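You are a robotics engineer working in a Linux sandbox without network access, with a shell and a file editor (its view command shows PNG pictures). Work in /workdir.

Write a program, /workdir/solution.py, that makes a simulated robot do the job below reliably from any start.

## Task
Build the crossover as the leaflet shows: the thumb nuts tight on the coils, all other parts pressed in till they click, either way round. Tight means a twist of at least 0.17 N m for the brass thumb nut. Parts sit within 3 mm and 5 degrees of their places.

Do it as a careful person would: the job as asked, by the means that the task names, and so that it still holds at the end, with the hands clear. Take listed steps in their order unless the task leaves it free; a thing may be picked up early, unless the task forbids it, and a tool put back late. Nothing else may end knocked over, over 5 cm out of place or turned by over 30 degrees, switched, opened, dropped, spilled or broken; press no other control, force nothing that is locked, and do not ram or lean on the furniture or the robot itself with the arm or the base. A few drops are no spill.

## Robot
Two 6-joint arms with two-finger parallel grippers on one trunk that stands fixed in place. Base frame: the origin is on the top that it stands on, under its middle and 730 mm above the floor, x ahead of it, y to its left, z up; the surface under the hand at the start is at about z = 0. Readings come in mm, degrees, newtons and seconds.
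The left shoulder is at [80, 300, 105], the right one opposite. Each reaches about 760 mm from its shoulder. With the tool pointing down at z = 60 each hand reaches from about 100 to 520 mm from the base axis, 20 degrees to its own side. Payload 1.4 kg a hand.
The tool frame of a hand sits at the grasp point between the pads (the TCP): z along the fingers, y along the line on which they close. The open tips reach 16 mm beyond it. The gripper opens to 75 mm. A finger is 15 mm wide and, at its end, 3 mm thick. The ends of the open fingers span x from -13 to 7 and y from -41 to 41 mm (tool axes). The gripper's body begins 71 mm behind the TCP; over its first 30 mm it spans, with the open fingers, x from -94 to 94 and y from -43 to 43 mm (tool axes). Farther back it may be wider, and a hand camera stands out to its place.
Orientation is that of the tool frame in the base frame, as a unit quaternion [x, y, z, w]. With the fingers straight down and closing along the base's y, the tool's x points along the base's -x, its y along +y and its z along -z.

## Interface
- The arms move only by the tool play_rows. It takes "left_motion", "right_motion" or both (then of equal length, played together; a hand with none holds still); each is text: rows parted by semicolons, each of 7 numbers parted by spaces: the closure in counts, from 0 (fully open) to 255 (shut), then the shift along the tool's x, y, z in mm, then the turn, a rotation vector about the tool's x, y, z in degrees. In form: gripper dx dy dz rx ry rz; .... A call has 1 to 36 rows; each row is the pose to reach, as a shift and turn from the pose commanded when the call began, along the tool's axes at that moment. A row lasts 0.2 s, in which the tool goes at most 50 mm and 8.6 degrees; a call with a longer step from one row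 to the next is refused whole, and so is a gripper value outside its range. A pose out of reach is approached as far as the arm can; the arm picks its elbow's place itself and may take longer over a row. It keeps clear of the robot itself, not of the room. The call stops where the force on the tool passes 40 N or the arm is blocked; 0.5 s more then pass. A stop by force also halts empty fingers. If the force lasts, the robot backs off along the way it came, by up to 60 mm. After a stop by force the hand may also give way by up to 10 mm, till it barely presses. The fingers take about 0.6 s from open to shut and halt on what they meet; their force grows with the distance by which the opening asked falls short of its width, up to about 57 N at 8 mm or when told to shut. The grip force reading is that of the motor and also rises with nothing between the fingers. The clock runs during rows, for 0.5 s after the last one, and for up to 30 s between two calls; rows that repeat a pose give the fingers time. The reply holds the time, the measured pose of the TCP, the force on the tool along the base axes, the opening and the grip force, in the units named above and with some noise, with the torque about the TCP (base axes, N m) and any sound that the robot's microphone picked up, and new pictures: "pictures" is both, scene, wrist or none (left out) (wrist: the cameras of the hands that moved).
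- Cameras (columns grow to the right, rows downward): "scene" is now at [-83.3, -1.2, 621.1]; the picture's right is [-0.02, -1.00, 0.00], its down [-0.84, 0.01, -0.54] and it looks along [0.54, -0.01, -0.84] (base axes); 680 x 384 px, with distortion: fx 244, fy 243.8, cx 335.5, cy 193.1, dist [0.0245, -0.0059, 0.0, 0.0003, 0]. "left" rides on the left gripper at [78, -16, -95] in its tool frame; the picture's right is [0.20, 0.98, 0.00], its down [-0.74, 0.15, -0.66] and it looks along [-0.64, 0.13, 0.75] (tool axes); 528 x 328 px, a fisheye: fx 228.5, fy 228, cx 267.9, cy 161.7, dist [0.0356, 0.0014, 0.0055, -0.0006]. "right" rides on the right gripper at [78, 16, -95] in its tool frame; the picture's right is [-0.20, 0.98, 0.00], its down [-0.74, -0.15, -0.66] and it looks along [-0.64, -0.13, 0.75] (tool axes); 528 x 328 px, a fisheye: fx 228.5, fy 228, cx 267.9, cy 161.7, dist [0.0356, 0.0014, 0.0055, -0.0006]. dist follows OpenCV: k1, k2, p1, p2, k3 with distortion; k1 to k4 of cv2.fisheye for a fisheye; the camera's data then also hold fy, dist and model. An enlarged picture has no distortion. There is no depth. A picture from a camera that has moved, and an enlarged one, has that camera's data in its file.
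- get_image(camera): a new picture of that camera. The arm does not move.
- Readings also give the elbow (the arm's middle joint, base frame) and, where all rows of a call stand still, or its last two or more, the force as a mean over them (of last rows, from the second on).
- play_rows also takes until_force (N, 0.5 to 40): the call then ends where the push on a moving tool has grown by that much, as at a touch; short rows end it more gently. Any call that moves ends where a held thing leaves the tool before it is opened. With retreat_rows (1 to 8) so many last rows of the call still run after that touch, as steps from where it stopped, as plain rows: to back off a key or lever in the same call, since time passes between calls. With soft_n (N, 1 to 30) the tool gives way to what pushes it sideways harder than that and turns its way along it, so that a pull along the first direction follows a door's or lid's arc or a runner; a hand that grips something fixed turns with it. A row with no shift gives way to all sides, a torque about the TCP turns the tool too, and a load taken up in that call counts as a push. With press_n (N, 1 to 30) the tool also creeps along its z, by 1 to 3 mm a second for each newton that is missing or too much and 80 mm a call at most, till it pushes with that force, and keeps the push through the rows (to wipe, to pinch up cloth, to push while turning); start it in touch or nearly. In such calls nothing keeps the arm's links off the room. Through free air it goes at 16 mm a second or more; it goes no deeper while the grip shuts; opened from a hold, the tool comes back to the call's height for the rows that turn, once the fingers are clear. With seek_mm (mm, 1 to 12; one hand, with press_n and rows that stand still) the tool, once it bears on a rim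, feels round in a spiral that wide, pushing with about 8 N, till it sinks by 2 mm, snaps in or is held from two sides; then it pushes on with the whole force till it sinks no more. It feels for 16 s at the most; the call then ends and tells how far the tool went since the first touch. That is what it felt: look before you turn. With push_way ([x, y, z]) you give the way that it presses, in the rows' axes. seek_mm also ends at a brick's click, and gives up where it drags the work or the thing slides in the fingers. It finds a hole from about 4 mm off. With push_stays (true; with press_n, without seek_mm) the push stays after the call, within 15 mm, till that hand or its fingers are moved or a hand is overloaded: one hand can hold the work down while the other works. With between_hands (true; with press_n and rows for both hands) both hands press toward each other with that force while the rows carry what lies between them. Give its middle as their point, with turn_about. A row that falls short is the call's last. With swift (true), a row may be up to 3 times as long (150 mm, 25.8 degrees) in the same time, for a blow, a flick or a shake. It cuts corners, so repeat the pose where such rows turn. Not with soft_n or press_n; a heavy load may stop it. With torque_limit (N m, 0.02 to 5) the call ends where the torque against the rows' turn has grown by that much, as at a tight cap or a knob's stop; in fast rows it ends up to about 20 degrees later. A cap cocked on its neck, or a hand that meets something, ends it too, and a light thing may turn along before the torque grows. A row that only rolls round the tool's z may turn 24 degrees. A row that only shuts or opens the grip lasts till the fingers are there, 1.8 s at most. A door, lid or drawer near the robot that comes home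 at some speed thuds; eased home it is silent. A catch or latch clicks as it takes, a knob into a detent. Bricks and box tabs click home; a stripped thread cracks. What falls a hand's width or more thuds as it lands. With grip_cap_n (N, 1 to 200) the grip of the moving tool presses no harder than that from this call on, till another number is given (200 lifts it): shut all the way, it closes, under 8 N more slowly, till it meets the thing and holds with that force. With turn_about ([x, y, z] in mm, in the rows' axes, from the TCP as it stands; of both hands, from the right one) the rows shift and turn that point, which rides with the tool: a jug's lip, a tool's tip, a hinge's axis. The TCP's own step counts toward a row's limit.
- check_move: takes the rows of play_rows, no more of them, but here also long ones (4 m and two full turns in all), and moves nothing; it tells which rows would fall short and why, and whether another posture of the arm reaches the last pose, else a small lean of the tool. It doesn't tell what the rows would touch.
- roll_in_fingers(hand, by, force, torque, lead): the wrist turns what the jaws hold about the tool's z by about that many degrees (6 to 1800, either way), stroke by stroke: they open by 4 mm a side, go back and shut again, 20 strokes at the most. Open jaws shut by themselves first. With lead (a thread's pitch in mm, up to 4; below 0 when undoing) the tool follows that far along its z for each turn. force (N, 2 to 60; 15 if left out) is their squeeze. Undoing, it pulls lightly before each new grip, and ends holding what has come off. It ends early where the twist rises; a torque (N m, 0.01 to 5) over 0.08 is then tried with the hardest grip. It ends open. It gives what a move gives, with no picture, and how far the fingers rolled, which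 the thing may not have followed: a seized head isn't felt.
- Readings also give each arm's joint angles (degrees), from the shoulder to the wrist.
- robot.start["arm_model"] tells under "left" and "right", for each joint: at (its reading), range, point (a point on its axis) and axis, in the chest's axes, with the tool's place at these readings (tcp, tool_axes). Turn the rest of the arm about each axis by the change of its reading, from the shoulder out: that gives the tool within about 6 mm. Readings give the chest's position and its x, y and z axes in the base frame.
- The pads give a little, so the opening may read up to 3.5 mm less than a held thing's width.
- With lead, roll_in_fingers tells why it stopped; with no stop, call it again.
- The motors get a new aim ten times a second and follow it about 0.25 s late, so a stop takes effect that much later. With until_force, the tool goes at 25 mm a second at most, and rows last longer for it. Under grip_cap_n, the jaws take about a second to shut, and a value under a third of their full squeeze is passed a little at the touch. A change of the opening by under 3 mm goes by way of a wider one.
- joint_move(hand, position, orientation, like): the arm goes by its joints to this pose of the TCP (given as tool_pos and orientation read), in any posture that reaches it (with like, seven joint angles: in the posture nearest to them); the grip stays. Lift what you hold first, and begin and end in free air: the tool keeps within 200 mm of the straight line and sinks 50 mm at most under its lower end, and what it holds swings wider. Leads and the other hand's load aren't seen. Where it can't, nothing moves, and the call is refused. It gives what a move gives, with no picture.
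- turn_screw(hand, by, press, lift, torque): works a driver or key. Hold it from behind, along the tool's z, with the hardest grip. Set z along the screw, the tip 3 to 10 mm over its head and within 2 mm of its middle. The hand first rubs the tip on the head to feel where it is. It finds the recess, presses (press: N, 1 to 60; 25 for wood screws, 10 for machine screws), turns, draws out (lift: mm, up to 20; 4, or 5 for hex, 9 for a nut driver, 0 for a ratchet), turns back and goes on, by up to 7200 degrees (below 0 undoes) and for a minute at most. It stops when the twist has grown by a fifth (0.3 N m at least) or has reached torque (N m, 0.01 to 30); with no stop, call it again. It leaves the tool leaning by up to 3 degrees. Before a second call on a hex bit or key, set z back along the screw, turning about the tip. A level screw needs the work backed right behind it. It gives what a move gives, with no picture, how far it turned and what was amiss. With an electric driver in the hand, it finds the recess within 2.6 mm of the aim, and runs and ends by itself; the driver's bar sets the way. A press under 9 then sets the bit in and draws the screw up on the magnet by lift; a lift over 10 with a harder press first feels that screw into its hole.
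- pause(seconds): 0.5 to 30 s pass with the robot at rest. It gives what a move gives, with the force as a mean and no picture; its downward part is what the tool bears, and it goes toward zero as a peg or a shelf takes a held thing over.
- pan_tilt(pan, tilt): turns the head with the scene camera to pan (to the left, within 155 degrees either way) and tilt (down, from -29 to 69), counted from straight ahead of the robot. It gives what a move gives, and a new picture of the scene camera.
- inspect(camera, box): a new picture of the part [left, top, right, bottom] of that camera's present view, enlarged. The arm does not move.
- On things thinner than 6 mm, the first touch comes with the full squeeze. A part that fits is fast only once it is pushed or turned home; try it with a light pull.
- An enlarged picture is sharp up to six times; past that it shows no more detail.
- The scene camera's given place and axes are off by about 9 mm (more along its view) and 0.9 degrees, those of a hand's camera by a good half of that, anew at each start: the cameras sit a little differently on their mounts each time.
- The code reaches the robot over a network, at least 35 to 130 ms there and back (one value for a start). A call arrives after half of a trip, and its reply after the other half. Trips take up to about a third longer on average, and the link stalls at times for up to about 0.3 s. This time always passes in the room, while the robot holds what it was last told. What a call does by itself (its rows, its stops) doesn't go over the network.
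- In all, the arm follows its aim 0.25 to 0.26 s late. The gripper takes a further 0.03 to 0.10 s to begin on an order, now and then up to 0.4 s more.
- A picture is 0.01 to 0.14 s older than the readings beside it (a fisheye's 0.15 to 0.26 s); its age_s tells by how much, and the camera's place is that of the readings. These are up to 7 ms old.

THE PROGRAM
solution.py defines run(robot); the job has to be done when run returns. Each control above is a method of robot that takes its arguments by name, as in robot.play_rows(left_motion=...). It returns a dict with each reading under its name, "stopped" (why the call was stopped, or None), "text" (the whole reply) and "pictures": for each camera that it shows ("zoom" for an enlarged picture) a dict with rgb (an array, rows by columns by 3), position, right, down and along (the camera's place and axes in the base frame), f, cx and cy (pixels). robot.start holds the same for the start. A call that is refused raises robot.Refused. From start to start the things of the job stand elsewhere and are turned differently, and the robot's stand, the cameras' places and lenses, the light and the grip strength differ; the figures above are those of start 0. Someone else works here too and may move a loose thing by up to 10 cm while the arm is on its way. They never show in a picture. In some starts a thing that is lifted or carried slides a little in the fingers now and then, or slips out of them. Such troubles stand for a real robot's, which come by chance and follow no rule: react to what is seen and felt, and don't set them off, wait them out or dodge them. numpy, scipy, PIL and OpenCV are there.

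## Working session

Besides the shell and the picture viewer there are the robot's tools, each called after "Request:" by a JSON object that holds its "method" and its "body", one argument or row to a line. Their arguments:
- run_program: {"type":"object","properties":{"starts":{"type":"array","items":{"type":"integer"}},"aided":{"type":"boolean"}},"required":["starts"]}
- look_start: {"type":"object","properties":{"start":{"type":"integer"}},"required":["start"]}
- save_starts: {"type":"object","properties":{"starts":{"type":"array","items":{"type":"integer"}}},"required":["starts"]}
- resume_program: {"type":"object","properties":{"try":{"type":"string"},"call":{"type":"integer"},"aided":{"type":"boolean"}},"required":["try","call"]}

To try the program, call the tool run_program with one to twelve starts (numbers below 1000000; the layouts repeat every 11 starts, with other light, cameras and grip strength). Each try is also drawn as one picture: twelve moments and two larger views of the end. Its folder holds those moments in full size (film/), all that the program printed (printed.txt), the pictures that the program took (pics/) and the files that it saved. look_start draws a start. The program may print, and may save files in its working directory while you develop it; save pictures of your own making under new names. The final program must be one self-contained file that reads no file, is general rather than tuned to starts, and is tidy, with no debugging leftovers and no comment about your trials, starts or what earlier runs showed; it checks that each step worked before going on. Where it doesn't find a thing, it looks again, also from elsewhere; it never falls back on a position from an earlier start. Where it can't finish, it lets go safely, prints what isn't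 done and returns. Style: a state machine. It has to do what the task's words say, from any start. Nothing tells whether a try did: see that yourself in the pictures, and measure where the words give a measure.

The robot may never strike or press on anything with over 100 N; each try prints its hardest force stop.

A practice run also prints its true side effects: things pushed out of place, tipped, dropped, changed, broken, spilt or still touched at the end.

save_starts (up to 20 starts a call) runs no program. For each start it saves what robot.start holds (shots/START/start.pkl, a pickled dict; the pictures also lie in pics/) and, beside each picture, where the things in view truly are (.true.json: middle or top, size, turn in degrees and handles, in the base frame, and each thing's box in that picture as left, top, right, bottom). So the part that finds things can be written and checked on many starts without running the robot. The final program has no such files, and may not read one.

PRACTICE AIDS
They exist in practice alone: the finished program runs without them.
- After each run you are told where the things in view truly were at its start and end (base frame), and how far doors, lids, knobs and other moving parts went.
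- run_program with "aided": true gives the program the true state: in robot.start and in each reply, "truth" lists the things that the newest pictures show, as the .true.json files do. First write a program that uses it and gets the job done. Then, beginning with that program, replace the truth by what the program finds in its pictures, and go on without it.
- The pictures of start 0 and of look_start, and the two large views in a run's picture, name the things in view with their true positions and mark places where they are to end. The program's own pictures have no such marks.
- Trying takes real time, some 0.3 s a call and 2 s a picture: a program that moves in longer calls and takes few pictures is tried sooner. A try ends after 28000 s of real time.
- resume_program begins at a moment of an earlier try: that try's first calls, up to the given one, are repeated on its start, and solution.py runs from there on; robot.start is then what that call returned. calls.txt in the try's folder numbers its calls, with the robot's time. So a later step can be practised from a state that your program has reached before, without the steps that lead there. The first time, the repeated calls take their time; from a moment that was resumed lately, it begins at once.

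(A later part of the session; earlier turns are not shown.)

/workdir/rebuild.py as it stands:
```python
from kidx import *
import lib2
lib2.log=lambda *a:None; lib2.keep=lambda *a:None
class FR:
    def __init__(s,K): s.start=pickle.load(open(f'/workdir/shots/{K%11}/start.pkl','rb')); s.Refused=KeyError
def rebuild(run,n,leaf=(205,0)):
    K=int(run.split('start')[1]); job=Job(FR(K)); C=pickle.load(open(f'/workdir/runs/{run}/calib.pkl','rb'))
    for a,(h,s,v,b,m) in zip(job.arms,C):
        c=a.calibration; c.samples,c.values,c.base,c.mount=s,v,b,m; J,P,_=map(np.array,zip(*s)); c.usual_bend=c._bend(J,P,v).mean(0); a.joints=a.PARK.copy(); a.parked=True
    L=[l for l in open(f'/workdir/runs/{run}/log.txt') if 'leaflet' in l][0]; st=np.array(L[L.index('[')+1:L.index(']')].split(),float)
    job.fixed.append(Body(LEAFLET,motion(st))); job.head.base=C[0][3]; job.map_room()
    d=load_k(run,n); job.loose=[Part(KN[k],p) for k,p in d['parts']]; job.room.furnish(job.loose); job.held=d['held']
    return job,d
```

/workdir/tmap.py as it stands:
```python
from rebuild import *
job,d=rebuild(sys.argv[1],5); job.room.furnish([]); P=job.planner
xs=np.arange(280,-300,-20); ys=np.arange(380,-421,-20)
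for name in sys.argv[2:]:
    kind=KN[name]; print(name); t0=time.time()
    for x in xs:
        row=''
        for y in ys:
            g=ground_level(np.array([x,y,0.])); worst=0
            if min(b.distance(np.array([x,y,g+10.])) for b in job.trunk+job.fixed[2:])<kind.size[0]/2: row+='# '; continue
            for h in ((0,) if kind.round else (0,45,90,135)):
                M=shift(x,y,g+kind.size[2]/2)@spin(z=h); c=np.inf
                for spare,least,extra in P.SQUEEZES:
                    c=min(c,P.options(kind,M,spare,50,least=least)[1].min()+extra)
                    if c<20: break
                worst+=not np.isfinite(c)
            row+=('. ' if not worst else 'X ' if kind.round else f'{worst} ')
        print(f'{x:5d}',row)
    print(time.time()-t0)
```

```bash
cd /workdir && cat src/j_job.py | head -420
```

```text
# ----------------------------------------------------------------------------
# The job. Each state does one step, checks it and returns the next state.
# ----------------------------------------------------------------------------

def raised(tool, height):
    """The tool drawn back upwards within the plane of its fingers."""
    return shift(*(height * unit(Z - tool[2, 1] * tool[:3, 1]))) @ tool


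class Job:
    MOST_FAILURES = 10
    NUT_PITCH, NUT_TURNS, NUT_OPENING = 1.0, 6.0, 42.0
    NUT_BEARS, NUT_TIGHT = 0.14, 0.32  # twists in N m

    def __init__(self, robot):
        self.robot = robot
        self.head = Head(robot)
        self.arms = [Arm(robot, hand) for hand in HANDS]
        self.fixed = [Body(BOARD, np.eye(4)), Body(GROUND, np.eye(4))]
        self.room = self.planner = None
        self.trunk, self.phantoms = [], []  # phantoms: parts that a closer look did not bear out
        self.loose, self.fitted, self.slack = [], {}, None  # slack: the place of a nut that is yet to be tightened
        self.part = self.place = self.move = None
        self.held = None  # the held part's pose in the tool
        self.engaged = self.level = False  # whether that part is in its socket, and whether it lay level there
        self.counts, self.failed_grasps, self.misses = Counter(), [], []

    def run(self):
        state = self.survey
        while state:
            log(f'[{state.__name__}]', clock(self))  #DEV
            try:
                state = state()
            except (Trouble, self.robot.Refused) as trouble:
                print(f"{state.__name__}: {trouble}")
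                log('TROUBLE', trouble)  #DEV
                state = self.after_trouble(state)
        for place in self.todo:
            print(f"Not done: the {place.kind.name} at {place.at} is not fitted.")
        if self.slack:
            print(f"Not done: the thumb nut at {self.slack.at} is not tight.")

    def after_trouble(self, state):
        if state == self.let_go:
            return None
        if state == self.stop:
            return self.let_go
        return self.stop if self.count("failures") > self.MOST_FAILURES else self.recover

    def count(self, name):
        self.counts[name] += 1
        return self.counts[name]

    @property
    def todo(self):
        return [place for place in PLACES if place not in self.fitted]

    @property
    def arm(self):
        return self.move.arm

    def others(self):
        """All parts but the one at hand."""
        return [part for part in (*self.loose, *self.fitted.values()) if part is not self.part]

    def give_way(self, arm):
        for other in self.arms:
            if other is not arm:
                other.park(self.room)

    def travel(self, arm, tool, opening):
        self.give_way(arm)
        load = np.zeros((0, 3)) if self.held is None else apply(self.held, self.part.kind.points)
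        arm.calibration.residual = np.eye(4)
        arm.travel(arm.calibration.joints(tool), self.room, np.vstack([arm.points(opening), load]))

    # -- Seeing with a hand's camera -------------------------------------------

    @staticmethod
    def hand_in(arm, view):
        return Body(finger_solids(arm.opening) + PALM, view.pose @ inverse(arm.calibration.mount))

    def surroundings(self, arm, view):
        """What a hand's camera may see besides the board: the ground, the hand and the parts."""
        hand = self.hand_in(arm, view)
        bodies = [*self.fixed[1:], hand, *self.others()]
        if self.part:
            bodies.append(self.part if self.held is None else Body(self.part.solids, hand.pose @ self.held))
        return bodies

    def register(self, arm, view, guess, prior, stages):
        """Correct the pose of a hand's camera by the board's edges."""
        view.pose = inverse(guess) @ view.pose
        for steps in stages:
            fit = fit_pose(view, self.fixed[0], self.surroundings(arm, view), prior, steps, 6)
            view.pose = inverse(fit.pose) @ view.pose
        log('  register', round(fit.support, 2), round(fit.evidence), difference(view.pose, arm.camera, arm.tool[:3, 3]))  #DEV
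        keep('board', view, self.fixed[0], self.surroundings(arm, view), fit.support)  #DEV
        return fit.support > 0.47

    def sight_board(self, arm, point):
        """Take a picture of the board round a point and take out what is left of the arm's error there."""
        for radius, reach in ((62, 4.5), (110, 14)):
            view = arm.look(point, radius)
            guess = search_pose(view, [np.eye(4)], BOARD, self.surroundings(arm, view), reach * view.scale(point), 2.5)
            if self.register(arm, view, guess, information(2.5, 0.35, about=point), ((2.5, 1.5), (1.0,))):
                arm.calibration.residual = view.pose @ inverse(arm.camera) @ arm.calibration.residual
                return view
        raise Trouble("the board does not show in the hand's picture")

    def doubt(self, part):
        """What speaks against a part: that it lies in the robot's trunk, or where it was sought in vain."""
        if any(body.distance(part.position) < 15 for body in self.trunk):
            return 2.0
        return 0.25 * sum(norm(other.position - part.position) < 15
                          for other in self.phantoms if other.kind is part.kind)

    def sight_part(self, arm, kind, point, radius, least=0.75):
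        """The loose part of this kind that a hand's camera shows near a point, if any."""
        view = arm.look(point, radius)
        scenery = [*self.fixed, self.hand_in(arm, view), *self.others()]
        finder = Finder(view, scenery, point, 1.5)
        spots = finder.spots(kind)
        found = finder.best(kind, [point, *spots[norm((spots - point)[:, :2]) < radius][:2]], least)
        keep('look', view, found[0] if found else None, scenery, bool(found))  #DEV
        for part in found:
            grounded = finder.settle(kind, part.pose, self.fixed)
            log('  size cue', kind.name, (part.pose - grounded)[:3, 3])  #DEV
            part.pose = blend(part.pose, grounded, 2.4 / max(norm((grounded - part.pose)[:3, 3]), 6))
            return part

    def sight_near(self, arm, view, expected, sway):
        """Fit the part at hand where it is expected or, if that is clearly better, slid or turned in the fingers."""
        kind, centre = self.part.kind, expected[:3, 3]
        tool = view.pose @ inverse(arm.calibration.mount)
        others = near(view, [*self.fixed, *self.others(), Body(finger_solids(arm.opening), tool)],
                      centre, 2.5 * kind.bound)
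        scale = view.scale(centre)
        steps = np.maximum(scale * np.array([0.7, 0.45, 0.25, 0.15]), 0.8)

        def fit(pitches, spread):
            guesses = [nudge(expected, np.r_[0, 0, 0, pitch * tool[:3, 1]], centre) for pitch in pitches]
            start = search_pose(view, guesses or [expected], kind.solids, others,
                                11 * scale * bool(guesses), 0.6 * scale, 1.5 * scale)
            prior = information(1.0, spread, tool[:3, :3])
            return fit_part(view, kind, start, others, prior, steps, 0.7 * scale)

        fits = [fit((), 0.05), fit((0,), 0.05), fit(range(-24, 25, 8), sway)]
        turned = norm(difference(fits[2].pose, expected, centre)[3:])
        if kind.round:  # its outline says little of its lean
            doubt = 18 if turned > 9 else np.inf
        else:
            doubt = 7 if 3 < turned < 12 else 15
        best = fits[np.argmax([fit.evidence / scale for fit in fits] - np.array([0, 5, doubt]))]
        log('  near', [f'{f.support:.2f}/{f.evidence / scale:.0f}' for f in fits], 'moved', difference(fits[0].pose, expected, centre)[:3] @ tool[:3, :3], 'turned', difference(fits[2].pose, expected, centre)[3:] @ tool[:3, :3], 'SLID' * (best is fits[1]) + 'TURNED' * (best is fits[2]))  #DEV
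        keep('held', view, Body(kind.solids, best.pose), others, best.support)  #DEV
        if best.support < 0.3:
            raise Trouble(f"the {kind.name} does not show where it should")
        return best.pose

    def sight_held(self, view, foot=None):
        """See how the held part lies in the fingers.

        Its size in the picture tells its distance only roughly. That follows better from the height of
        its foot on the ground or, in free air, from the fact that a part which slides goes straight down.
        """
        tool = view.pose @ inverse(self.arm.calibration.mount)
        expected = tool @ self.held
        seen = self.sight_near(self.arm, view, expected, (0.5, 6, 0.5))
        ray, gap = unit(seen[:3, 3] - view.eye), (seen - expected)[:3, 3]
        if foot is not None:
            seen = view.slide(seen, 0, foot + self.part.kind.below(seen))
        elif abs(gap @ ray) > 5.5 and norm(np.cross(gap, ray)) < 2 and not self.misses:
            seen = shift(*(-0.2 * ray * (gap @ ray))) @ seen
            log('  SIZE')  #DEV
        else:
            seen = self.plumb(view, seen, expected)
        log('  held', *(difference(seen, expected, expected[:3, 3]).reshape(2, 3)))  #DEV
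        self.held = inverse(tool) @ seen

    @staticmethod
    def plumb(view, seen, model):
        """A pose moved along the line of sight till it is as nearly above or below a model as can be."""
        ray, gap = seen[:3, 3] - view.eye, (model - seen)[:3, 3]
        weighted = ray * (1, 1, 0.01)
        return shift(*(ray * (gap @ weighted) / (ray @ weighted))) @ seen

    def check_grip(self, arm, width):
        if not -4 < arm.opening - width < 2:
            raise Trouble(f"the fingers are {arm.opening:.0f} mm apart on a part {width:.0f} mm wide")

    # -- Finding things --------------------------------------------------------

    def survey(self):
        """Find the loose parts with the scene camera."""
        self.part = None
        self.give_way(None)
        view = self.head.overview(self.count("surveys") - 1, self.fitted.values())
        if self.room is None:
            self.fixed.append(self.head.leaflet())
            for arm in self.arms:
                arm.calibration.base = self.head.base
            self.map_room()
        finder = Finder(view, [*self.fixed, *self.fitted.values()], np.zeros(3), 0.1, self.doubt)
        found = finder.find_all([place.kind for place in self.todo], 0.8 - 0.12 * min(self.counts["searches"], 3))
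        for part, earlier in itertools.product(found, self.loose):
            if part.kind is earlier.kind and norm(part.position - earlier.position) < 20:
                part.pose = part.kind.twin(part.pose, earlier.pose)
        self.loose = found
        log('  found', len(self.loose), 'of', len(self.todo), [(p.kind.name, p.position.round().tolist()) for p in self.loose])  #DEV
        keep('scene', view, None, [], True)  #DEV
        self.room.furnish(self.others())
        return self.calibrate

    def map_room(self):
        self.trunk = [Body(MAST, self.head.base), *(arm.pedestal for arm in self.arms)]
        self.room = Room([*self.fixed, *self.trunk, Body(FURNITURE, np.eye(4))])
        self.room.furnish(self.others())
        self.planner = Planner(self.arms, self.room)

    def viewpoints(self, arm, targets, distance):
        """Poses in free air from which a hand's camera is aimed at one of these points."""
        aim = inverse(shift(z=distance)) @ inverse(arm.calibration.mount)
        tools = np.array([shift(*target) @ spin(z=heading) @ spin(y=180 + pitch) @ spin(x=lean)
                          @ pose(arm.calibration.mount[:3, :3]) @ aim
                          for target in targets for heading in range(0, 360, 20)
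                          for pitch in (-10, 12, 34) for lean in (-20, 0, 20)])
        costs = self.planner.rate(arm, tools, FULL_OPENING, 10, least=36)
        return tools[np.isfinite(costs) & (arm.margin(tools) > 12)]

    def calibrate(self):
        """Calibrate each arm from a few widely different views of the board."""
        for arm in self.arms:
            calibration = arm.calibration
            if len(calibration.samples) >= 7:
                continue
            side = np.sign((calibration.base @ np.r_[arm.kinematics.base, 1])[1])
            tools = self.viewpoints(arm, [(x, side * y, 0) for x in (-30, 20) for y in (-40, 30, 95)], 235)
            joints = calibration.joints(tools) * (2.5, 1.5, 1.5, 1.5, 1.5, 0.7)
            chosen = [norm(joints - joints.mean(0)).argmin()]
            for _ in range(11):
                chosen.append(norm(joints[:, None] - joints[chosen]).min(1).argmax())
            chosen[1:7] = sorted(chosen[1:7], key=lambda index: joints[index, 5])
            views, mounted = [], False
            for tool in tools[chosen]:
                if len(calibration.samples) < 7:
                    self.travel(arm, tool, FULL_OPENING)
                    views.append(arm.look(apply(arm.camera, (0, -12, 235)), 160))
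                    mounted |= arm.find_mount(views)
                    self.add_sample(arm, views[-1])
            arm.light = np.median([view.light_on_mat([self.fixed[0], *self.surroundings(arm, view)])
                                   for view in views], axis=0)
            log('  values', arm.hand, step_of(calibration.mount), '\n', calibration.values)  #DEV
            if len(calibration.samples) < 7 or not mounted:
                calibration.samples = []
                raise Trouble(f"the {arm.hand} hand's camera does not show the board and the fingers")
            self.map_room()
        return self.choose

    def add_sample(self, arm, view):
        view.pose = arm.camera
        guesses = [nudge(np.eye(4), np.r_[0, 0, 0, angle * view.pose[:3, 2]], view.eye) for angle in (-4, 0, 4)]
        reach = 45 if arm.calibration.samples else 84
        guess = search_pose(view, guesses, BOARD, self.surroundings(arm, view), reach, 3)
        if self.register(arm, view, guess, information(20, 3), ((3, 3, 2), (1.3, 0.8))):
            arm.calibration.add(arm.joints, arm.play, view.pose)

    def search(self):
        """Look for a missing part from elsewhere: with the head turned, then with the hands' cameras."""
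        searches, kind = self.count("searches"), self.todo[0].kind
        if searches > 4:
            print(f"There is no {kind.name} that a hand can take.")
            return self.stop
        if searches != 3:
            return self.survey
        self.part = None
        for arm, side in zip(self.arms, (1, -1)):
            for x, y in ((-160, 60), (-130, 300), (20, 320), (170, 280), (140, 80), (0, 60)):
                target = np.array([x, side * y, MAT_TOP])
                tools = self.viewpoints(arm, [target], 270)
                if len(tools):
                    arm.closure = 0.0
                    self.travel(arm, tools[self.planner.rate(arm, tools, FULL_OPENING, 10).argmin()], FULL_OPENING)
                    part = self.sight_part(arm, kind, target, 170, 0.85)
                    if part:
                        self.loose.append(part)
                        return self.choose
        return self.survey

    # -- Picking up ------------------------------------------------------------

    def plan(self, part, stay):
        self.part = part
        self.room.furnish(self.others())
        places = [place for place in self.todo if place.kind is part.kind]
        move, place = self.planner.plan(part, places, self.others(), stay, self.failed_grasps)
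        log('  plan', part.kind.name, step_of(part.pose).round(), move and f'{move.arm.hand} {move.width} {move.opening} {step_of(move.tool @ spin(y=180)).round()} cost {move.cost:.1f} {move.final} {step_of(move.target).round()}')  #DEV
        return move, place

    def choose(self):
        """Of the parts that come next in the leaflet, take one that lies on the board or else the easiest."""
        if self.slack:
            return self.tighten
        if not self.todo:
            return self.verify
        plans = [(*self.plan(part, 0.4), part) for part in self.loose if part.kind is self.todo[0].kind]
        plans = [plan for plan in plans if plan[0]]
        if not plans:
            self.phantoms += [part for part in self.loose if part.kind is self.todo[0].kind]
            return self.search
        self.move, self.place, self.part = min(
            plans, key=lambda plan: (ground_level(plan[2].position) < BOARD_TOP, plan[0].cost))
        self.counts["looks"] = self.counts["regrips"] = 0
        return self.look

    def look(self):
        """Go above the part, find it from close by and plan again."""
        arm, part = self.arm, self.part
        self.room.furnish([part, *self.others()])
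        arm.closure = arm.closure_for(self.move.opening)
        above = raised(self.move.tool, Planner.LIFT)
        self.failed_grasps.append(self.move.tool)
        self.travel(arm, above, self.move.opening)
        self.failed_grasps.pop()
        seen = (self.sight_part(arm, part.kind, part.position, part.kind.bound + 26)
                or self.sight_part(arm, part.kind, part.position, 130))
        if not seen:
            self.phantoms.append(part)
            raise Trouble(f"the {part.kind.name} is not where it was")
        log('  seen', round(seen.support, 2), round(seen.colour, 2), seen.position - part.position, 'tilt', round(part.kind.tilt(seen.pose), 1))  #DEV
        moved = norm(seen.position - part.position)
        part.pose = part.kind.twin(seen.pose, part.pose)
        looks = self.count("looks")
        move, place = self.plan(part, 1.5 * looks)
        if move is None or looks > 5:
            raise Trouble(f"there is no grasp for the {part.kind.name}")
        self.move, self.place = move, place
        alike = moved < 15 and norm(turn_vector(inverse(above) @ move.tool)) < 32
        confirmed = moved < 6 and looks > 2
        return self.grasp if move.arm is arm and (alike or confirmed) else self.look

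    def grasp(self):
        """Take the part, and see how it lies in the fingers before it leaves the ground."""
        arm, move, part = self.arm, self.move, self.part
        self.failed_grasps.append(move.tool)
        self.misses = []
        arm.closure = arm.closure_for(move.opening)
        if norm(turn_vector(inverse(arm.goal) @ move.tool)) > 6:
            self.room.furnish([part, *self.others()])
            self.travel(arm, raised(move.tool, Planner.LIFT), move.opening)
            self.room.furnish(self.others())
        arm.settle(raised(move.tool, part.kind.bound + 4), 1.5)
        arm.settle(move.tool, 1.2, 60)
        log('  down', (arm.tool - move.tool)[:3, 3])  #DEV
        gap = (arm.tool - move.tool)[:3, 3]
        if np.hypot(norm(gap[:2]), max(gap[2], 0)) > 3.5:
            raise Trouble(f"the hand does not get down to the {part.kind.name}")
        arm.grip(0)
        self.check_grip(arm, move.width)
        self.held = inverse(move.tool) @ part.pose
        self.held[[0, 2], 3] = apply(inverse(arm.tool), part.position)[[0, 2]]
        self.sight_held(arm.look(part.position, part.kind.bound + 9), part.position[2] - part.kind.below(part.pose))
        arm.glide(raised(arm.goal, Planner.LIFT))
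        self.check_grip(arm, move.width)
        return self.carry if move.final else self.set_down

    def set_down(self):
        """Leave the part on the mat for a new grasp."""
        arm, move, part = self.arm, self.move, self.part
        self.travel(arm, shift(z=Planner.LIFT - 10) @ move.target @ inverse(self.held), move.width)
        self.check_grip(arm, move.width)
        self.sight_held(arm.look(move.target[:3, 3] + (Planner.LIFT - 10) * Z, part.kind.bound + 12))
        self.put(move.target)
        self.failed_grasps.pop()
        if self.count("regrasps") > 5:
            raise Trouble(f"the {part.kind.name} does not come to lie as it should")
        return self.choose

    def put(self, target):
        """Lower the held part on to the mat and let go of it."""
        arm, tool = self.arm, target @ inverse(self.held)
        arm.settle(shift(z=6) @ tool, 2.0)
        arm.glide(shift(z=-0.5) @ tool, 25, free=False)
        arm.grip(self.move.width + Planner.WIDE)
        self.held = None
        self.part.pose = self.part.kind.levelled(target, MAT_TOP)
        arm.glide(raised(tool, Planner.LIFT))

    # -- Fitting ---------------------------------------------------------------

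    def height(self):
        """How far the held part is above its place."""
        return (self.arm.tool @ self.held)[2, 3] - self.place.pose[2, 3]

    def seat(self, height=0.0, aside=(0, 0)):
        """The tool's pose that has the held part so far above and beside its place."""
        return shift(*aside, height) @ self.move.target @ inverse(self.held)

    def offset(self):
        """How far the foot of the held part is beside its place."""
        foot = (0, 0, -np.sign(self.move.target[2, 2]) * self.part.kind.size[2] / 2)
        return (apply(self.arm.tool @ self.held, foot) - apply(self.move.target, foot))[:2]

    def sight_place(self):
        """See the board and the held part in one picture."""
        self.check_grip(self.arm, self.move.width)
        view = self.sight_board(self.arm, (self.arm.tool @ self.held)[:3, 3] - 6 * Z)
        self.sight_held(view)
        return view

    def face_place(self):
        """Turn the part's target the way that leaves the hand most room."""
        arm, move, place = self.arm, self.move, self.place
        targets = place.pose @ place.kind.symmetries
        tools = targets @ inverse(self.held)
        costs = self.planner.rate(arm, tools, move.width + Planner.NARROW, place.hover, least=-3.0, spare=2.0)
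        log('  facing', costs.min())  #DEV
        if not np.isfinite(costs.min()):
```

```bash
cd /workdir && sed -n 421,780p src/j_job.py
```

```text
            raise Trouble(f"the {place.kind.name} can't be fitted the way it lies in the fingers")
        costs += np.nan_to_num(np.abs(arm.calibration.joints(tools) - arm.joints).max(-1)) / 150
        move.target = targets[costs.argmin()]

    def carry(self):
        """Bring the part above its place."""
        self.face_place()
        self.travel(self.arm, self.seat(self.place.hover), self.move.width)
        self.misses, self.arm.clicked = [], False
        return self.align

    def align(self):
        """Hold the part a little above its stud or socket and correct by a picture."""
        arm, gap = self.arm, self.place.depth + 6
        for _ in range(3):
            before = self.held
            self.sight_place()
            log('  offset', self.offset(), 'height', round(self.height(), 1))  #DEV
            if norm(turn_vector(inverse(before) @ self.held)) > 4:
                if self.count("turns") % 4 == 0:
                    raise Trouble(f"the {self.part.kind.name} keeps turning in the fingers")
                return self.carry
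            change = difference(self.seat(gap), arm.tool, arm.tool[:3, 3])
            if norm(change[:3]) < 3 and norm(change[3:]) < 2:
                break
            arm.settle(self.seat(gap), 2.0, 40)
        return self.insert

    def next_aim(self):
        """Where to try: close to the place, but away from the spots at which the part has stayed on the rim."""
        spots = lattice((-3, -3), (3, 3), 0.25)
        sight = unit((self.place.pose - self.arm.camera)[:2, 3])
        belief = np.exp(-0.5 * ((spots @ sight / 1.3) ** 2 + (spots @ (-sight[1], sight[0]) / 0.7) ** 2))
        for miss in self.misses:
            belief *= 1 - 0.8 * np.exp(-0.5 * (norm(spots - miss) / 0.7) ** 2)
        return spots[(np.exp(-0.5 * (norm(spots[:, None] - spots) / 0.9) ** 2) @ belief).argmax()]

    def insert(self):
        """Lower the part; if it stays on the rim, see where it is and try again."""
        arm, place, aim = self.arm, self.place, self.next_aim()
        if self.misses:
            arm.glide(shift(z=5) @ arm.tool, 40, free=False)
            arm.glide(self.seat(place.depth + 6, aim), 40)
        arm.glide(self.seat(place.depth - 6, aim), 20, push=place.push)
        log('  entered', round(self.height() - place.depth, 1), 'aim', aim, 'offset', self.offset(), arm.clicked)  #DEV
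        depth = place.depth if arm.clicked else self.sight_depth()
        in_mouth = depth > 1.3 or (depth > -0.5 and norm(self.offset()) < 0.6)
        if place.fixing == "click" and depth < 3 and in_mouth:
            arm.glide(self.seat(place.depth - 6, aim), 20, push=14)
            log('  nudged', round(self.height() - place.depth, 1), arm.clicked)  #DEV
            depth = place.depth if arm.clicked else self.sight_depth()
        if depth < 3:
            return self.missed
        self.engaged = True
        return self.press if place.fixing == "click" else self.lower

    def missed(self):
        """Note where the part has stayed on the rim, which also tells its height in the fingers."""
        arm, place = self.arm, self.place
        if not self.misses or self.height() > place.depth:
            part, eye = arm.tool @ self.held, arm.camera[:3, 3]
            self.held = inverse(arm.tool) @ along_ray(part, eye, part[:3, 3] - eye, place.pose[2, 3] + place.depth)
        self.misses.append(self.offset())
        self.engaged = False
        log('  MISS', self.offset())  #DEV
        if len(self.misses) > 11:
            raise Trouble(f"the {place.kind.name} does not go in")
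        return self.insert

    def sight_depth(self):
        """How far the part has gone in: by the hand's height and, till the rim has been felt, by a slanting view."""
        view, place = self.sight_place(), self.place
        sighted = (self.plumb(view, self.arm.tool @ self.held, place.pose) - place.pose)[2, 3]
        trust = 0 if self.misses else min(1 - unit(place.pose[:3, 3] - view.eye)[2] ** 2, 0.5)
        log('  depth', round(place.depth - sighted, 1), round(place.depth - self.height(), 1), 'offset', self.offset(), round(trust, 2))  #DEV
        return place.depth - trust * sighted - (1 - trust) * self.height()

    def rest(self):
        """How far above its place the part is when the hand lets go."""
        return self.NUT_TURNS * self.NUT_PITCH * (self.place.fixing == "thread")

    def lower(self):
        """Slide a coil down its stud, or a nut down to its thread, easing off where it catches."""
        for _ in range(10):
            before = self.height()
            if before < self.rest() + 1.5:
                break
            self.arm.glide(self.seat(max(self.rest(), before - 10)), 40, push=1.5)
            log('  lowered', round(self.height() - self.rest(), 1), 'offset', self.offset())  #DEV
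            if self.height() > self.place.depth - 2:
                return self.missed
            if self.height() < self.rest() + 3:
                break
            if before - self.height() < 3:
                self.arm.glide(self.seat(self.height() + 4), 40, free=False)
        return self.release

    def press(self):
        """Press the held part into its socket."""
        arm = self.arm
        if not arm.clicked:
            arm.glide(self.seat(), 25, push=14)
            log('  pressed', round(self.height(), 1), 'offset', self.offset(), arm.clicked)  #DEV
        arm.glide(self.seat(), 40, push=1.0)
        return self.release

    def release(self):
        """Let go, and see whether the part is in; if it is not, take it again, higher up, and go on."""
        arm, place, kind = self.arm, self.place, self.part.kind
        seated(self)  #DEV
        arm.grip(self.move.width + Planner.NARROW)
        self.move.tool, self.held, self.engaged = arm.tool, None, False
        self.part.pose = expected = shift(z=self.rest()) @ self.move.target
        if not (arm.clicked and place.fixing == "click"):
            view = self.sight_board(arm, place.pose[:3, 3])
            seen = self.plumb(view, self.sight_near(arm, view, expected, 4), expected)
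            miss = difference(kind.twin(seen, expected), expected, expected[:3, 3])
            log('  home', miss)  #DEV
            self.level = norm(miss[3:]) < 3.5
            limit = 4.0 if place.fixing == "click" else 2.5
            if norm(miss[:3]) > limit or norm(miss[3:]) > 3 * limit:
                return self.regrip(seen)
        arm.glide(shift(z=kind.size[2] / 2 + 14) @ arm.tool, 80)
        return self.thumb if place.fixing == "click" else self.placed

    def thumb(self):
        """Press on the part's top with the fingertips, which sets it level and clicks it home."""
        arm, kind = self.arm, self.part.kind
        top = self.place.pose[:3, 3] + kind.size[2] / 2 * Z
        tool = pose(arm.goal[:3, :3], top) @ shift(z=-TIP)
        arm.grip(3)
        arm.settle(shift(z=7) @ tool, 1.2, 60)
        for force in (12, 19):
            arm.glide(tool, 25, push=force)
            log('  thumb', force, (arm.tool - tool)[:3, 3], arm.clicked)  #DEV
            if arm.clicked:
                break
        left = (arm.tool - tool)[2, 3]
        arm.glide(shift(z=20) @ tool, 60)
        if arm.clicked:
            return self.placed
        if not (kind.two_faced and self.level and left < 2.5):
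            raise Trouble(f"the {kind.name} does not click")
        print(f"The {kind.name} lies in its place but does not click, so it is taken to be upside down.")
        self.part.pose = self.part.pose @ spin(x=180)
        return self.withdraw

    def withdraw(self):
        """Draw the part out slowly by the way it went in, so that the board stays in its cradle, and lay it aside."""
        arm, move = self.arm, self.move
        arm.grip(move.width + Planner.NARROW + 2)
        arm.settle(shift(z=16) @ move.tool, 1.0, 40)
        arm.settle(move.tool, 1.0, 40)
        arm.grip(0)
        self.check_grip(arm, move.width)
        self.held = inverse(arm.tool) @ self.part.pose
        arm.unwind()
        arm.glide(shift(z=self.place.hover) @ arm.tool, 12, free=False)
        self.put_back()
        return self.choose

    def placed(self):
        """Count the part as fitted."""
        self.loose.remove(self.part)
        self.fitted[self.place], self.part = Part(self.place.kind, self.place.pose), None
        self.room.furnish(self.others())
        if self.place.fixing == "thread":
            self.slack = self.place
        return self.tighten if self.slack else self.done

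    def regrip(self, seen):
        arm = self.arm
        if self.count("regrips") > 3:
            raise Trouble(f"the {self.part.kind.name} does not go home")
        tips = apply(arm.tool, (0, 0, TIP))[2] - seen[2, 3]
        arm.glide(shift(z=np.clip(self.part.kind.size[2] / 2 - 5 - tips, 0, 4)) @ arm.tool, 40)
        arm.grip(0)
        self.check_grip(arm, self.move.width)
        self.held = inverse(arm.tool) @ seen
        self.sight_place()
        arm.glide(self.seat(self.height() + 2), 40, free=False)
        self.misses = []
        return self.insert

    def tighten(self):
        """Run the nut down stroke by stroke, the last turns slowly, till the twist shows it tight."""
        place = self.place = self.slack
        self.part = self.fitted[place]
        self.room.furnish(self.others())
        arm, tools = self.planner.stroke(place, self.NUT_OPENING)
        if arm is None:
            raise Trouble("no hand can turn the thumb nut")
        self.room.furnish([self.part, *self.others()])
        arm.closure = arm.closure_for(self.NUT_OPENING)
        self.travel(arm, shift(z=place.hover) @ tools[0], self.NUT_OPENING)
        left = self.turns_left(arm)
        sweep = (len(tools) - 1) * Planner.PITCH_STEP / 360

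        def stroke(turns):
            return arm.calibration.joints(shift(z=self.NUT_PITCH * max(turns, 0)) @ tools)

        arm.settle(shift(z=self.NUT_PITCH * left) @ tools[0], 1.0, 60)
        while True:
            arm.grip(0)
            self.check_grip(arm, place.kind.size[0])
            if left - sweep > 1.0:
                arm.twist(stroke(left - 1.5))
            elif self.snug(arm, stroke(left - 1.5)):
                break
            reached = norm(stroke(left) - arm.joints).argmin()
            left -= reached * Planner.PITCH_STEP / 360
            log('  stroke', round(left, 2), 'twist', round(arm.moment[2], 2), 'at', (arm.tool @ inverse(tools[reached]) @ place.pose)[:3, 3] - place.pose[:3, 3], arm.opening)  #DEV
            if left < -3:
                raise Trouble("the thumb nut does not get tight")
            arm.grip(self.NUT_OPENING)
            arm.twist(stroke(left)[reached::-1])
        arm.unwind()
        arm.grip(self.NUT_OPENING)
        arm.glide(shift(z=place.hover) @ arm.tool, 80)
        if self.turns_left(arm) > 2:
            raise Trouble("the thumb nut is tight before it is down")
        self.slack = self.part = None
        return self.done

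    def snug(self, arm, path):
        """Turn the nut slowly along a stroke, and step by step once it bears. Tells whether it is tight."""
        at = 0
        while at < len(path) - 1:
            at += 1
            arm.twist(path[at:at + 1])
            log('  snug', at, round(arm.moment[2], 2))  #DEV
            if arm.moment[2] > self.NUT_TIGHT:
                return True
            if arm.moment[2] < self.NUT_BEARS and at < len(path) - 4:
                arm.twist(path[at + 1:-2], self.NUT_BEARS)
                at = norm(path - arm.joints).argmin()
        return False

    def turns_left(self, arm):
        """How many turns the nut is above its coil, as a picture shows."""
        home = self.place.pose
        view = self.sight_board(arm, home[:3, 3])
        seen = self.sight_near(arm, view, shift(z=3) @ home, 2)
        log('  nut above', round((self.plumb(view, seen, home) - home)[2, 3], 1))  #DEV
        return (self.plumb(view, seen, home) - home)[2, 3] / self.NUT_PITCH

    def done(self):
        print(f"Fitted: the {self.place.kind.name} at {self.place.at}.")
        self.counts, self.failed_grasps, self.phantoms = Counter(), [], []
        return self.choose

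    # -- Troubles and the end --------------------------------------------------

    def free_hands(self):
        """Put a part that is still held back on the mat, open the fingers and lift the hands."""
        for arm in self.arms:
            if arm.parked:
                continue
            if self.held is not None and not self.engaged and arm.closure > 250 and arm.opening > 4:
                self.put_back()
                continue
            if arm.closure > 250:
                arm.unwind()
                arm.grip(arm.opening + Planner.NARROW + 2)
            self.held, self.engaged = None, False
            self.rise(arm)

    def rise(self, arm):
        """Lift a hand straight up, clear of the tallest things."""
        height = 85 - apply(arm.tool, (0, 0, TIP))[2]
        for rise in np.arange(height, 3, -10):
            if arm.margin(raised(arm.tool, rise)) > 1:
                arm.glide(raised(arm.tool, rise), 80)
                break

    def put_back(self):
        """Lay the held part on the mat: flat if that can be, else as it is held or with the hand upright."""
        arm, kind = self.arm, self.part.kind
        self.rise(arm)
        lying = pose((arm.tool @ self.held)[:3, :3])
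        rests = pose(kind.levelled(lying, 0)[:3, :3]), lying, pose(align(arm.tool[:3, 2], -Z)) @ lying
        for rest, drop in itertools.product(rests, (1, 8)):
            targets = np.array([shift(*spot, MAT_TOP + kind.below(rest) + drop) @ spin(z=angle) @ rest
                                for spot in self.planner.spots(kind, self.others()) for angle in range(0, 360, 30)])
            tools = targets @ inverse(self.held)
            costs = self.planner.rate(arm, tools, self.move.width + Planner.WIDE, Planner.LIFT, least=0.0)
            costs += np.nan_to_num(np.abs(arm.calibration.joints(tools) - arm.joints).max(-1)) / 40
            if np.isfinite(costs.min()):
                self.travel(arm, shift(z=Planner.LIFT - 10) @ tools[costs.argmin()], self.move.width)
                return self.put(targets[costs.argmin()])
        raise Trouble(f"there is no room to put the {kind.name} down")

    def recover(self):
        """After a trouble, free the hands and look at the table afresh."""
        if self.engaged and self.arm.opening > self.move.width - 4:
            return self.release
        self.free_hands()
        return self.survey

    def verify(self):
        """With the hands clear, see that every part is in its place; fit one anew only if it lies elsewhere."""
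        self.part = None
        self.give_way(None)
        unseen = list(self.fitted)
        for gaze in range(len(Head.GAZES)):
            view = self.head.overview(gaze, self.fitted.values())
            board = fit_pose(view, self.fixed[0], [*self.fixed[1:], *self.fitted.values()],
                             information(3, 1), (2, 1, 1))
            log('  board', round(board.support, 2), step_of(board.pose))  #DEV
            unseen = [place for place in unseen if not self.shows(view, place, board.pose)]
            keep('scene', view, None, [], True)  #DEV
            if not unseen:
                return self.stop
        finder = Finder(view, [*self.fixed, *self.fitted.values()], np.zeros(3), 0.1, self.doubt)
        for place in unseen:
            strays = finder.find_all([place.kind], 1.0)
            if strays:
                del self.fitted[place]
                self.loose += strays
            else:
                print(f"Not sure: the {place.kind.name} at {place.at} was fitted, but does not show well.")
        return self.choose if self.todo else self.stop

    def shows(self, view, place, board):
        """Whether the scene picture shows a part in its place, given the pose of the board."""
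        part = Body(place.kind.solids, board @ place.pose)
        others = [Body(body.solids, board @ body.pose) for body in (*self.fixed, *self.fitted.values())
                  if body is not self.fitted[place]]
        others = near(view, others, part.pose[:3, 3], 2 * place.kind.bound)
        fit = fit_pose(view, part, others, information(1.0, 0.5), (1.3, 0.8), 2.5)
        miss = norm((self.plumb(view, fit.pose, part.pose) - part.pose)[:3, 3])
        log('  verify', place.kind.name, round(fit.support, 2), round(miss, 1))  #DEV
        return fit.support > 0.55 and miss < 3.6

    def stop(self):
        """End with the hands empty and clear of the work."""
        self.free_hands()
        self.give_way(None)

    def let_go(self):
        """Open the fingers, low over the table, where nothing better has worked."""
        for arm in self.arms:
            if arm.closure > 250:
                if self.held is not None and not self.engaged:
                    points = np.vstack([arm.points(FULL_OPENING), apply(self.held, self.part.kind.points)])
                    drop = self.room.clearance(arm.tool[None], points)[1, 0] - 3
                    drops = [drop for drop in np.linspace(drop, 0, 8) if arm.margin(shift(z=-drop) @ arm.tool) > 1]
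                    arm.glide(shift(z=-max(drops, default=0)) @ arm.tool, 60)
                arm.grip(arm.opening + Planner.WIDE)
                self.rise(arm)


def run(robot):
    Job(robot).run()
```

```bash
cd /workdir && cat runs/044_start228/printed.txt; export OMP_NUM_THREADS=1; cat kidx.py | head -20; timeout 500 python tmap.py 038_start217 "thumb nut"
```

```text
Fitted: the large coil at (40, 85).
Fitted: the medium coil at (40, 8).
Fitted: the small coil at (40, -60).
grasp: the fingers are 0 mm apart on a part 25 mm wide
Fitted: the thumb nut at (40, -60).
Fitted: the thumb nut at (40, 85).
look: the left arm was stopped: out of reach
There is no thumb nut that a hand can take.
Not done: the thumb nut at (40, 8) is not fitted.
Not done: the resistor at (-40, -72) is not fitted.
Not done: the resistor at (-40, -105) is not fitted.
Not done: the terminal block at (0, 139) is not fitted.
Not done: the terminal block at (0, -139) is not fitted.
Not done: the fuse at (48, -112) is not fitted.
Not done: the black capacitor at (-37, -36) is not fitted.
Not done: the red capacitor at (-37, 3) is not fitted.
Not done: the blue capacitor at (-37, 47) is not fitted.
Not done: the yellow capacitor at (-37, 95) is not fitted.
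from ov import *
import os
def index(runs):
    out=[]
    for r in runs:
        for f in sorted(glob.glob(f'/workdir/runs/{r}/k*.pkl')):
            d=pickle.load(open(f,'rb')); out.append(dict(run=r,n=int(os.path.basename(f)[1:-4]),tag=d['tag'],kind=d['kind'],seated=d['seated'],free=d['held'] is None,ok=d['ok'],body=d['body']))
    return out
thumb nut
  280 . . . . . . X X # # # # # # # # # # # # # # # # # # # # # # X X . . . . . . . . X 
  260 . . . . . . . X # # # # # # # # # # # # # # # # # # # # # # X . . . . . . . . . X 
  240 . . . . . . . . # # # # # # # # # # # # # # # # # # # # # # . . . . . . . . . . X 
  220 . . . . . . . . # # # # # # # # # # # # # # # # # # # # # # . . . . . . . . . . . 
  200 . . . . . . . . # # # # # # # # # # # # # # # # # . . . . . . . . . . . . . . . . 
  180 . . . . . . . . # # # # . . . . . . . . . . . . . . . . . . . . . . . . . . . . . 
  160 . . . . . . . . . . . . . . . . . . . . . . . . . . . . . . . . . . . . . . . . . 
  140 . . . . . . . . . . . . . . . . . . . . . . . . . . . . . . . . . . . . . . . . . 
  120 . . . . . . . . . . . . . . . . . . . . . . . . . . . . . . . . . . . . . . . . . 
  100 . . . . . . . . . . . . . . . . . . . . . . . . . . . . . . . . . . . . . . . . . 
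   80 X . . . . . . . . . . . . . . . . . . . . . . . . . . . . . . . . . . . . . . . . 
   60 X . . . . . . . . . . . . . . . . . . . . . . . . . . . . . . . . . . . . . . . . 
   40 X . . . . . . . . . . . . . . . . . . . . . . . . . . . . . . . . . . . . . . . . 
   20 X . . . . . . . . . . . . . . . . . . . . . . . . . . . . . . . . . . . . . . . . 
    0 X . . . . . . . . . . . . . . . . . . . . . . . . . . . . . . . . . . . . . . . . 
  -20 X . . . . . . . . . . . . . . . . . . . . . . . . . . . . . . . . . . . . . . . . 
  -40 X . . . . . . . . . . . . . . . . . . . . . . . . . . . . . . . . . . . . . . . . 
  -60 X . . . . . . . . . . . . . . . . . . . . . . . . . . . . . . . . . . . . . . . . 
  -80 X . . . . . . . . . . . . . . . . . . . . . . . . . . . . . . . . . . . . . . . . 
 -100 X . . . . . . . . . . . . . . . . . . . . . . . . . . . . . . . . . . . . . . . . 
 -120 X . . . . . . . . . . . . . . . . . . . . . . . . . . . . . . . . . . . . . . . . 
 -140 X . . . . . . . . . . . . . . . . . . . . . . . . . . . . . . . . . . . . . . . . 
 -160 X . . . . . . . . . . . . . . . . . . . . . . . . . . . . . . . . . . . . . . . . 
 -180 X . . . . . . . . . . . . . . . . . . . . . . . . . . . . . . . . . . . . . . . . 
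 -200 X . . . . . . . . . . . . . . . . . . . . . . . . . . . . . . . . . . . . . . . . 
 -220 X . . . . X . X . . . . . . . . . . . . . . . . . . . . . . . . . . . . . . . . . 
 -240 X . # # # # # # # # # . . . . . . . . . . . . . . . . . . . . . . . . X X X X X X 
 -260 X X # # # # # # # # # # # # . . . . . . . . . . . . . . . . . . # # # # # # # # # 
 -280 X X # # # # # # # # # # # # . . . . . . . . . . . . . . . . . . # # # # # # # # # 
9.644594669342041
```

```bash
cd /workdir && ls runs/044_start228 runs/044_start228/pics | tail -80; wc -l runs/044_start228/calls.txt; tail -75 runs/044_start228/calls.txt | cut -c1-200
```

```text
287_zoom.json
287_zoom.png
294_zoom.json
294_zoom.png
297_zoom.json
297_zoom.png
308_zoom.json
308_zoom.png
314_zoom.json
314_zoom.png
317_zoom.json
317_zoom.png
320_zoom.json
320_zoom.png
322_zoom.json
322_zoom.png
324_zoom.json
324_zoom.png
327_zoom.json
327_zoom.png
384_zoom.json
384_zoom.png
387_scene.json
387_scene.png
388_zoom.json
388_zoom.png
389_zoom.json
389_zoom.png
390_zoom.json
390_zoom.png
391_zoom.json
391_zoom.png
392_zoom.json
392_zoom.png
393_zoom.json
393_zoom.png
394_scene.json
394_scene.png
395_zoom.json
395_zoom.png
396_zoom.json
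396_zoom.png
397_zoom.json
397_zoom.png
398_zoom.json
398_zoom.png
399_zoom.json
399_zoom.png
400_zoom.json
400_zoom.png
402_zoom.json
402_zoom.png
407_scene.json
407_scene.png
408_zoom.json
408_zoom.png
409_zoom.json
409_zoom.png
410_zoom.json
410_zoom.png
411_zoom.json
411_zoom.png
412_zoom.json
412_zoom.png
413_zoom.json
413_zoom.png
414_scene.json
414_scene.png
415_zoom.json
415_zoom.png
416_zoom.json
416_zoom.png
417_zoom.json
417_zoom.png
418_zoom.json
418_zoom.png
419_zoom.json
419_zoom.png
420_zoom.json
420_zoom.png
374 runs/044_start228/calls.txt
300 471.2 s play_rows
301 475.3 s play_rows
302 476.3 s play_rows
303 480.3 s play_rows
304 481.4 s play_rows
305 485.4 s play_rows
306 486.5 s play_rows
307 490.5 s play_rows
308 491.5 s play_rows
309 495.6 s play_rows
310 497.1 s play_rows
311 501.1 s play_rows
312 502.2 s play_rows
313 506.2 s play_rows
314 507.2 s play_rows
315 511.3 s play_rows
316 512.3 s play_rows
317 516.3 s play_rows
318 517.4 s play_rows
319 521.4 s play_rows
320 522.4 s play_rows
321 526.4 s play_rows
322 528.0 s play_rows
323 529.0 s play_rows
324 535.5 s play_rows
325 536.5 s play_rows
326 537.5 s play_rows
327 538.6 s play_rows
328 542.6 s play_rows
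329 543.7 s play_rows
330 544.7 s play_rows
331 547.9 s play_rows
332 548.9 s play_rows
333 550.0 s play_rows
334 551.0 s play_rows
335 552.0 s play_rows
336 553.0 s play_rows
337 554.3 s play_rows
338 554.4 s inspect
339 557.5 s play_rows
340 558.4 s joint_move
341 559.5 s pan_tilt
342 559.6 s inspect
343 559.8 s inspect
344 559.9 s inspect
345 560.0 s inspect
346 560.1 s inspect
347 560.3 s inspect
348 567.4 s pan_tilt
349 567.5 s inspect
350 567.6 s inspect
351 567.7 s inspect
352 567.9 s inspect
353 568.0 s inspect
354 568.2 s inspect
355 578.0 s play_rows
356 578.1 s inspect
357 583.5 s play_rows
358 585.0 s play_rows
359 588.2 s play_rows
360 589.1 s joint_move
361 590.5 s pan_tilt
362 590.6 s inspect
363 590.8 s inspect
364 590.9 s inspect
365 591.1 s inspect
366 591.2 s inspect
367 591.3 s inspect
368 598.9 s pan_tilt
369 599.0 s inspect
370 599.2 s inspect
371 599.3 s inspect
372 599.4 s inspect
373 599.5 s inspect
374 599.7 s inspect
```

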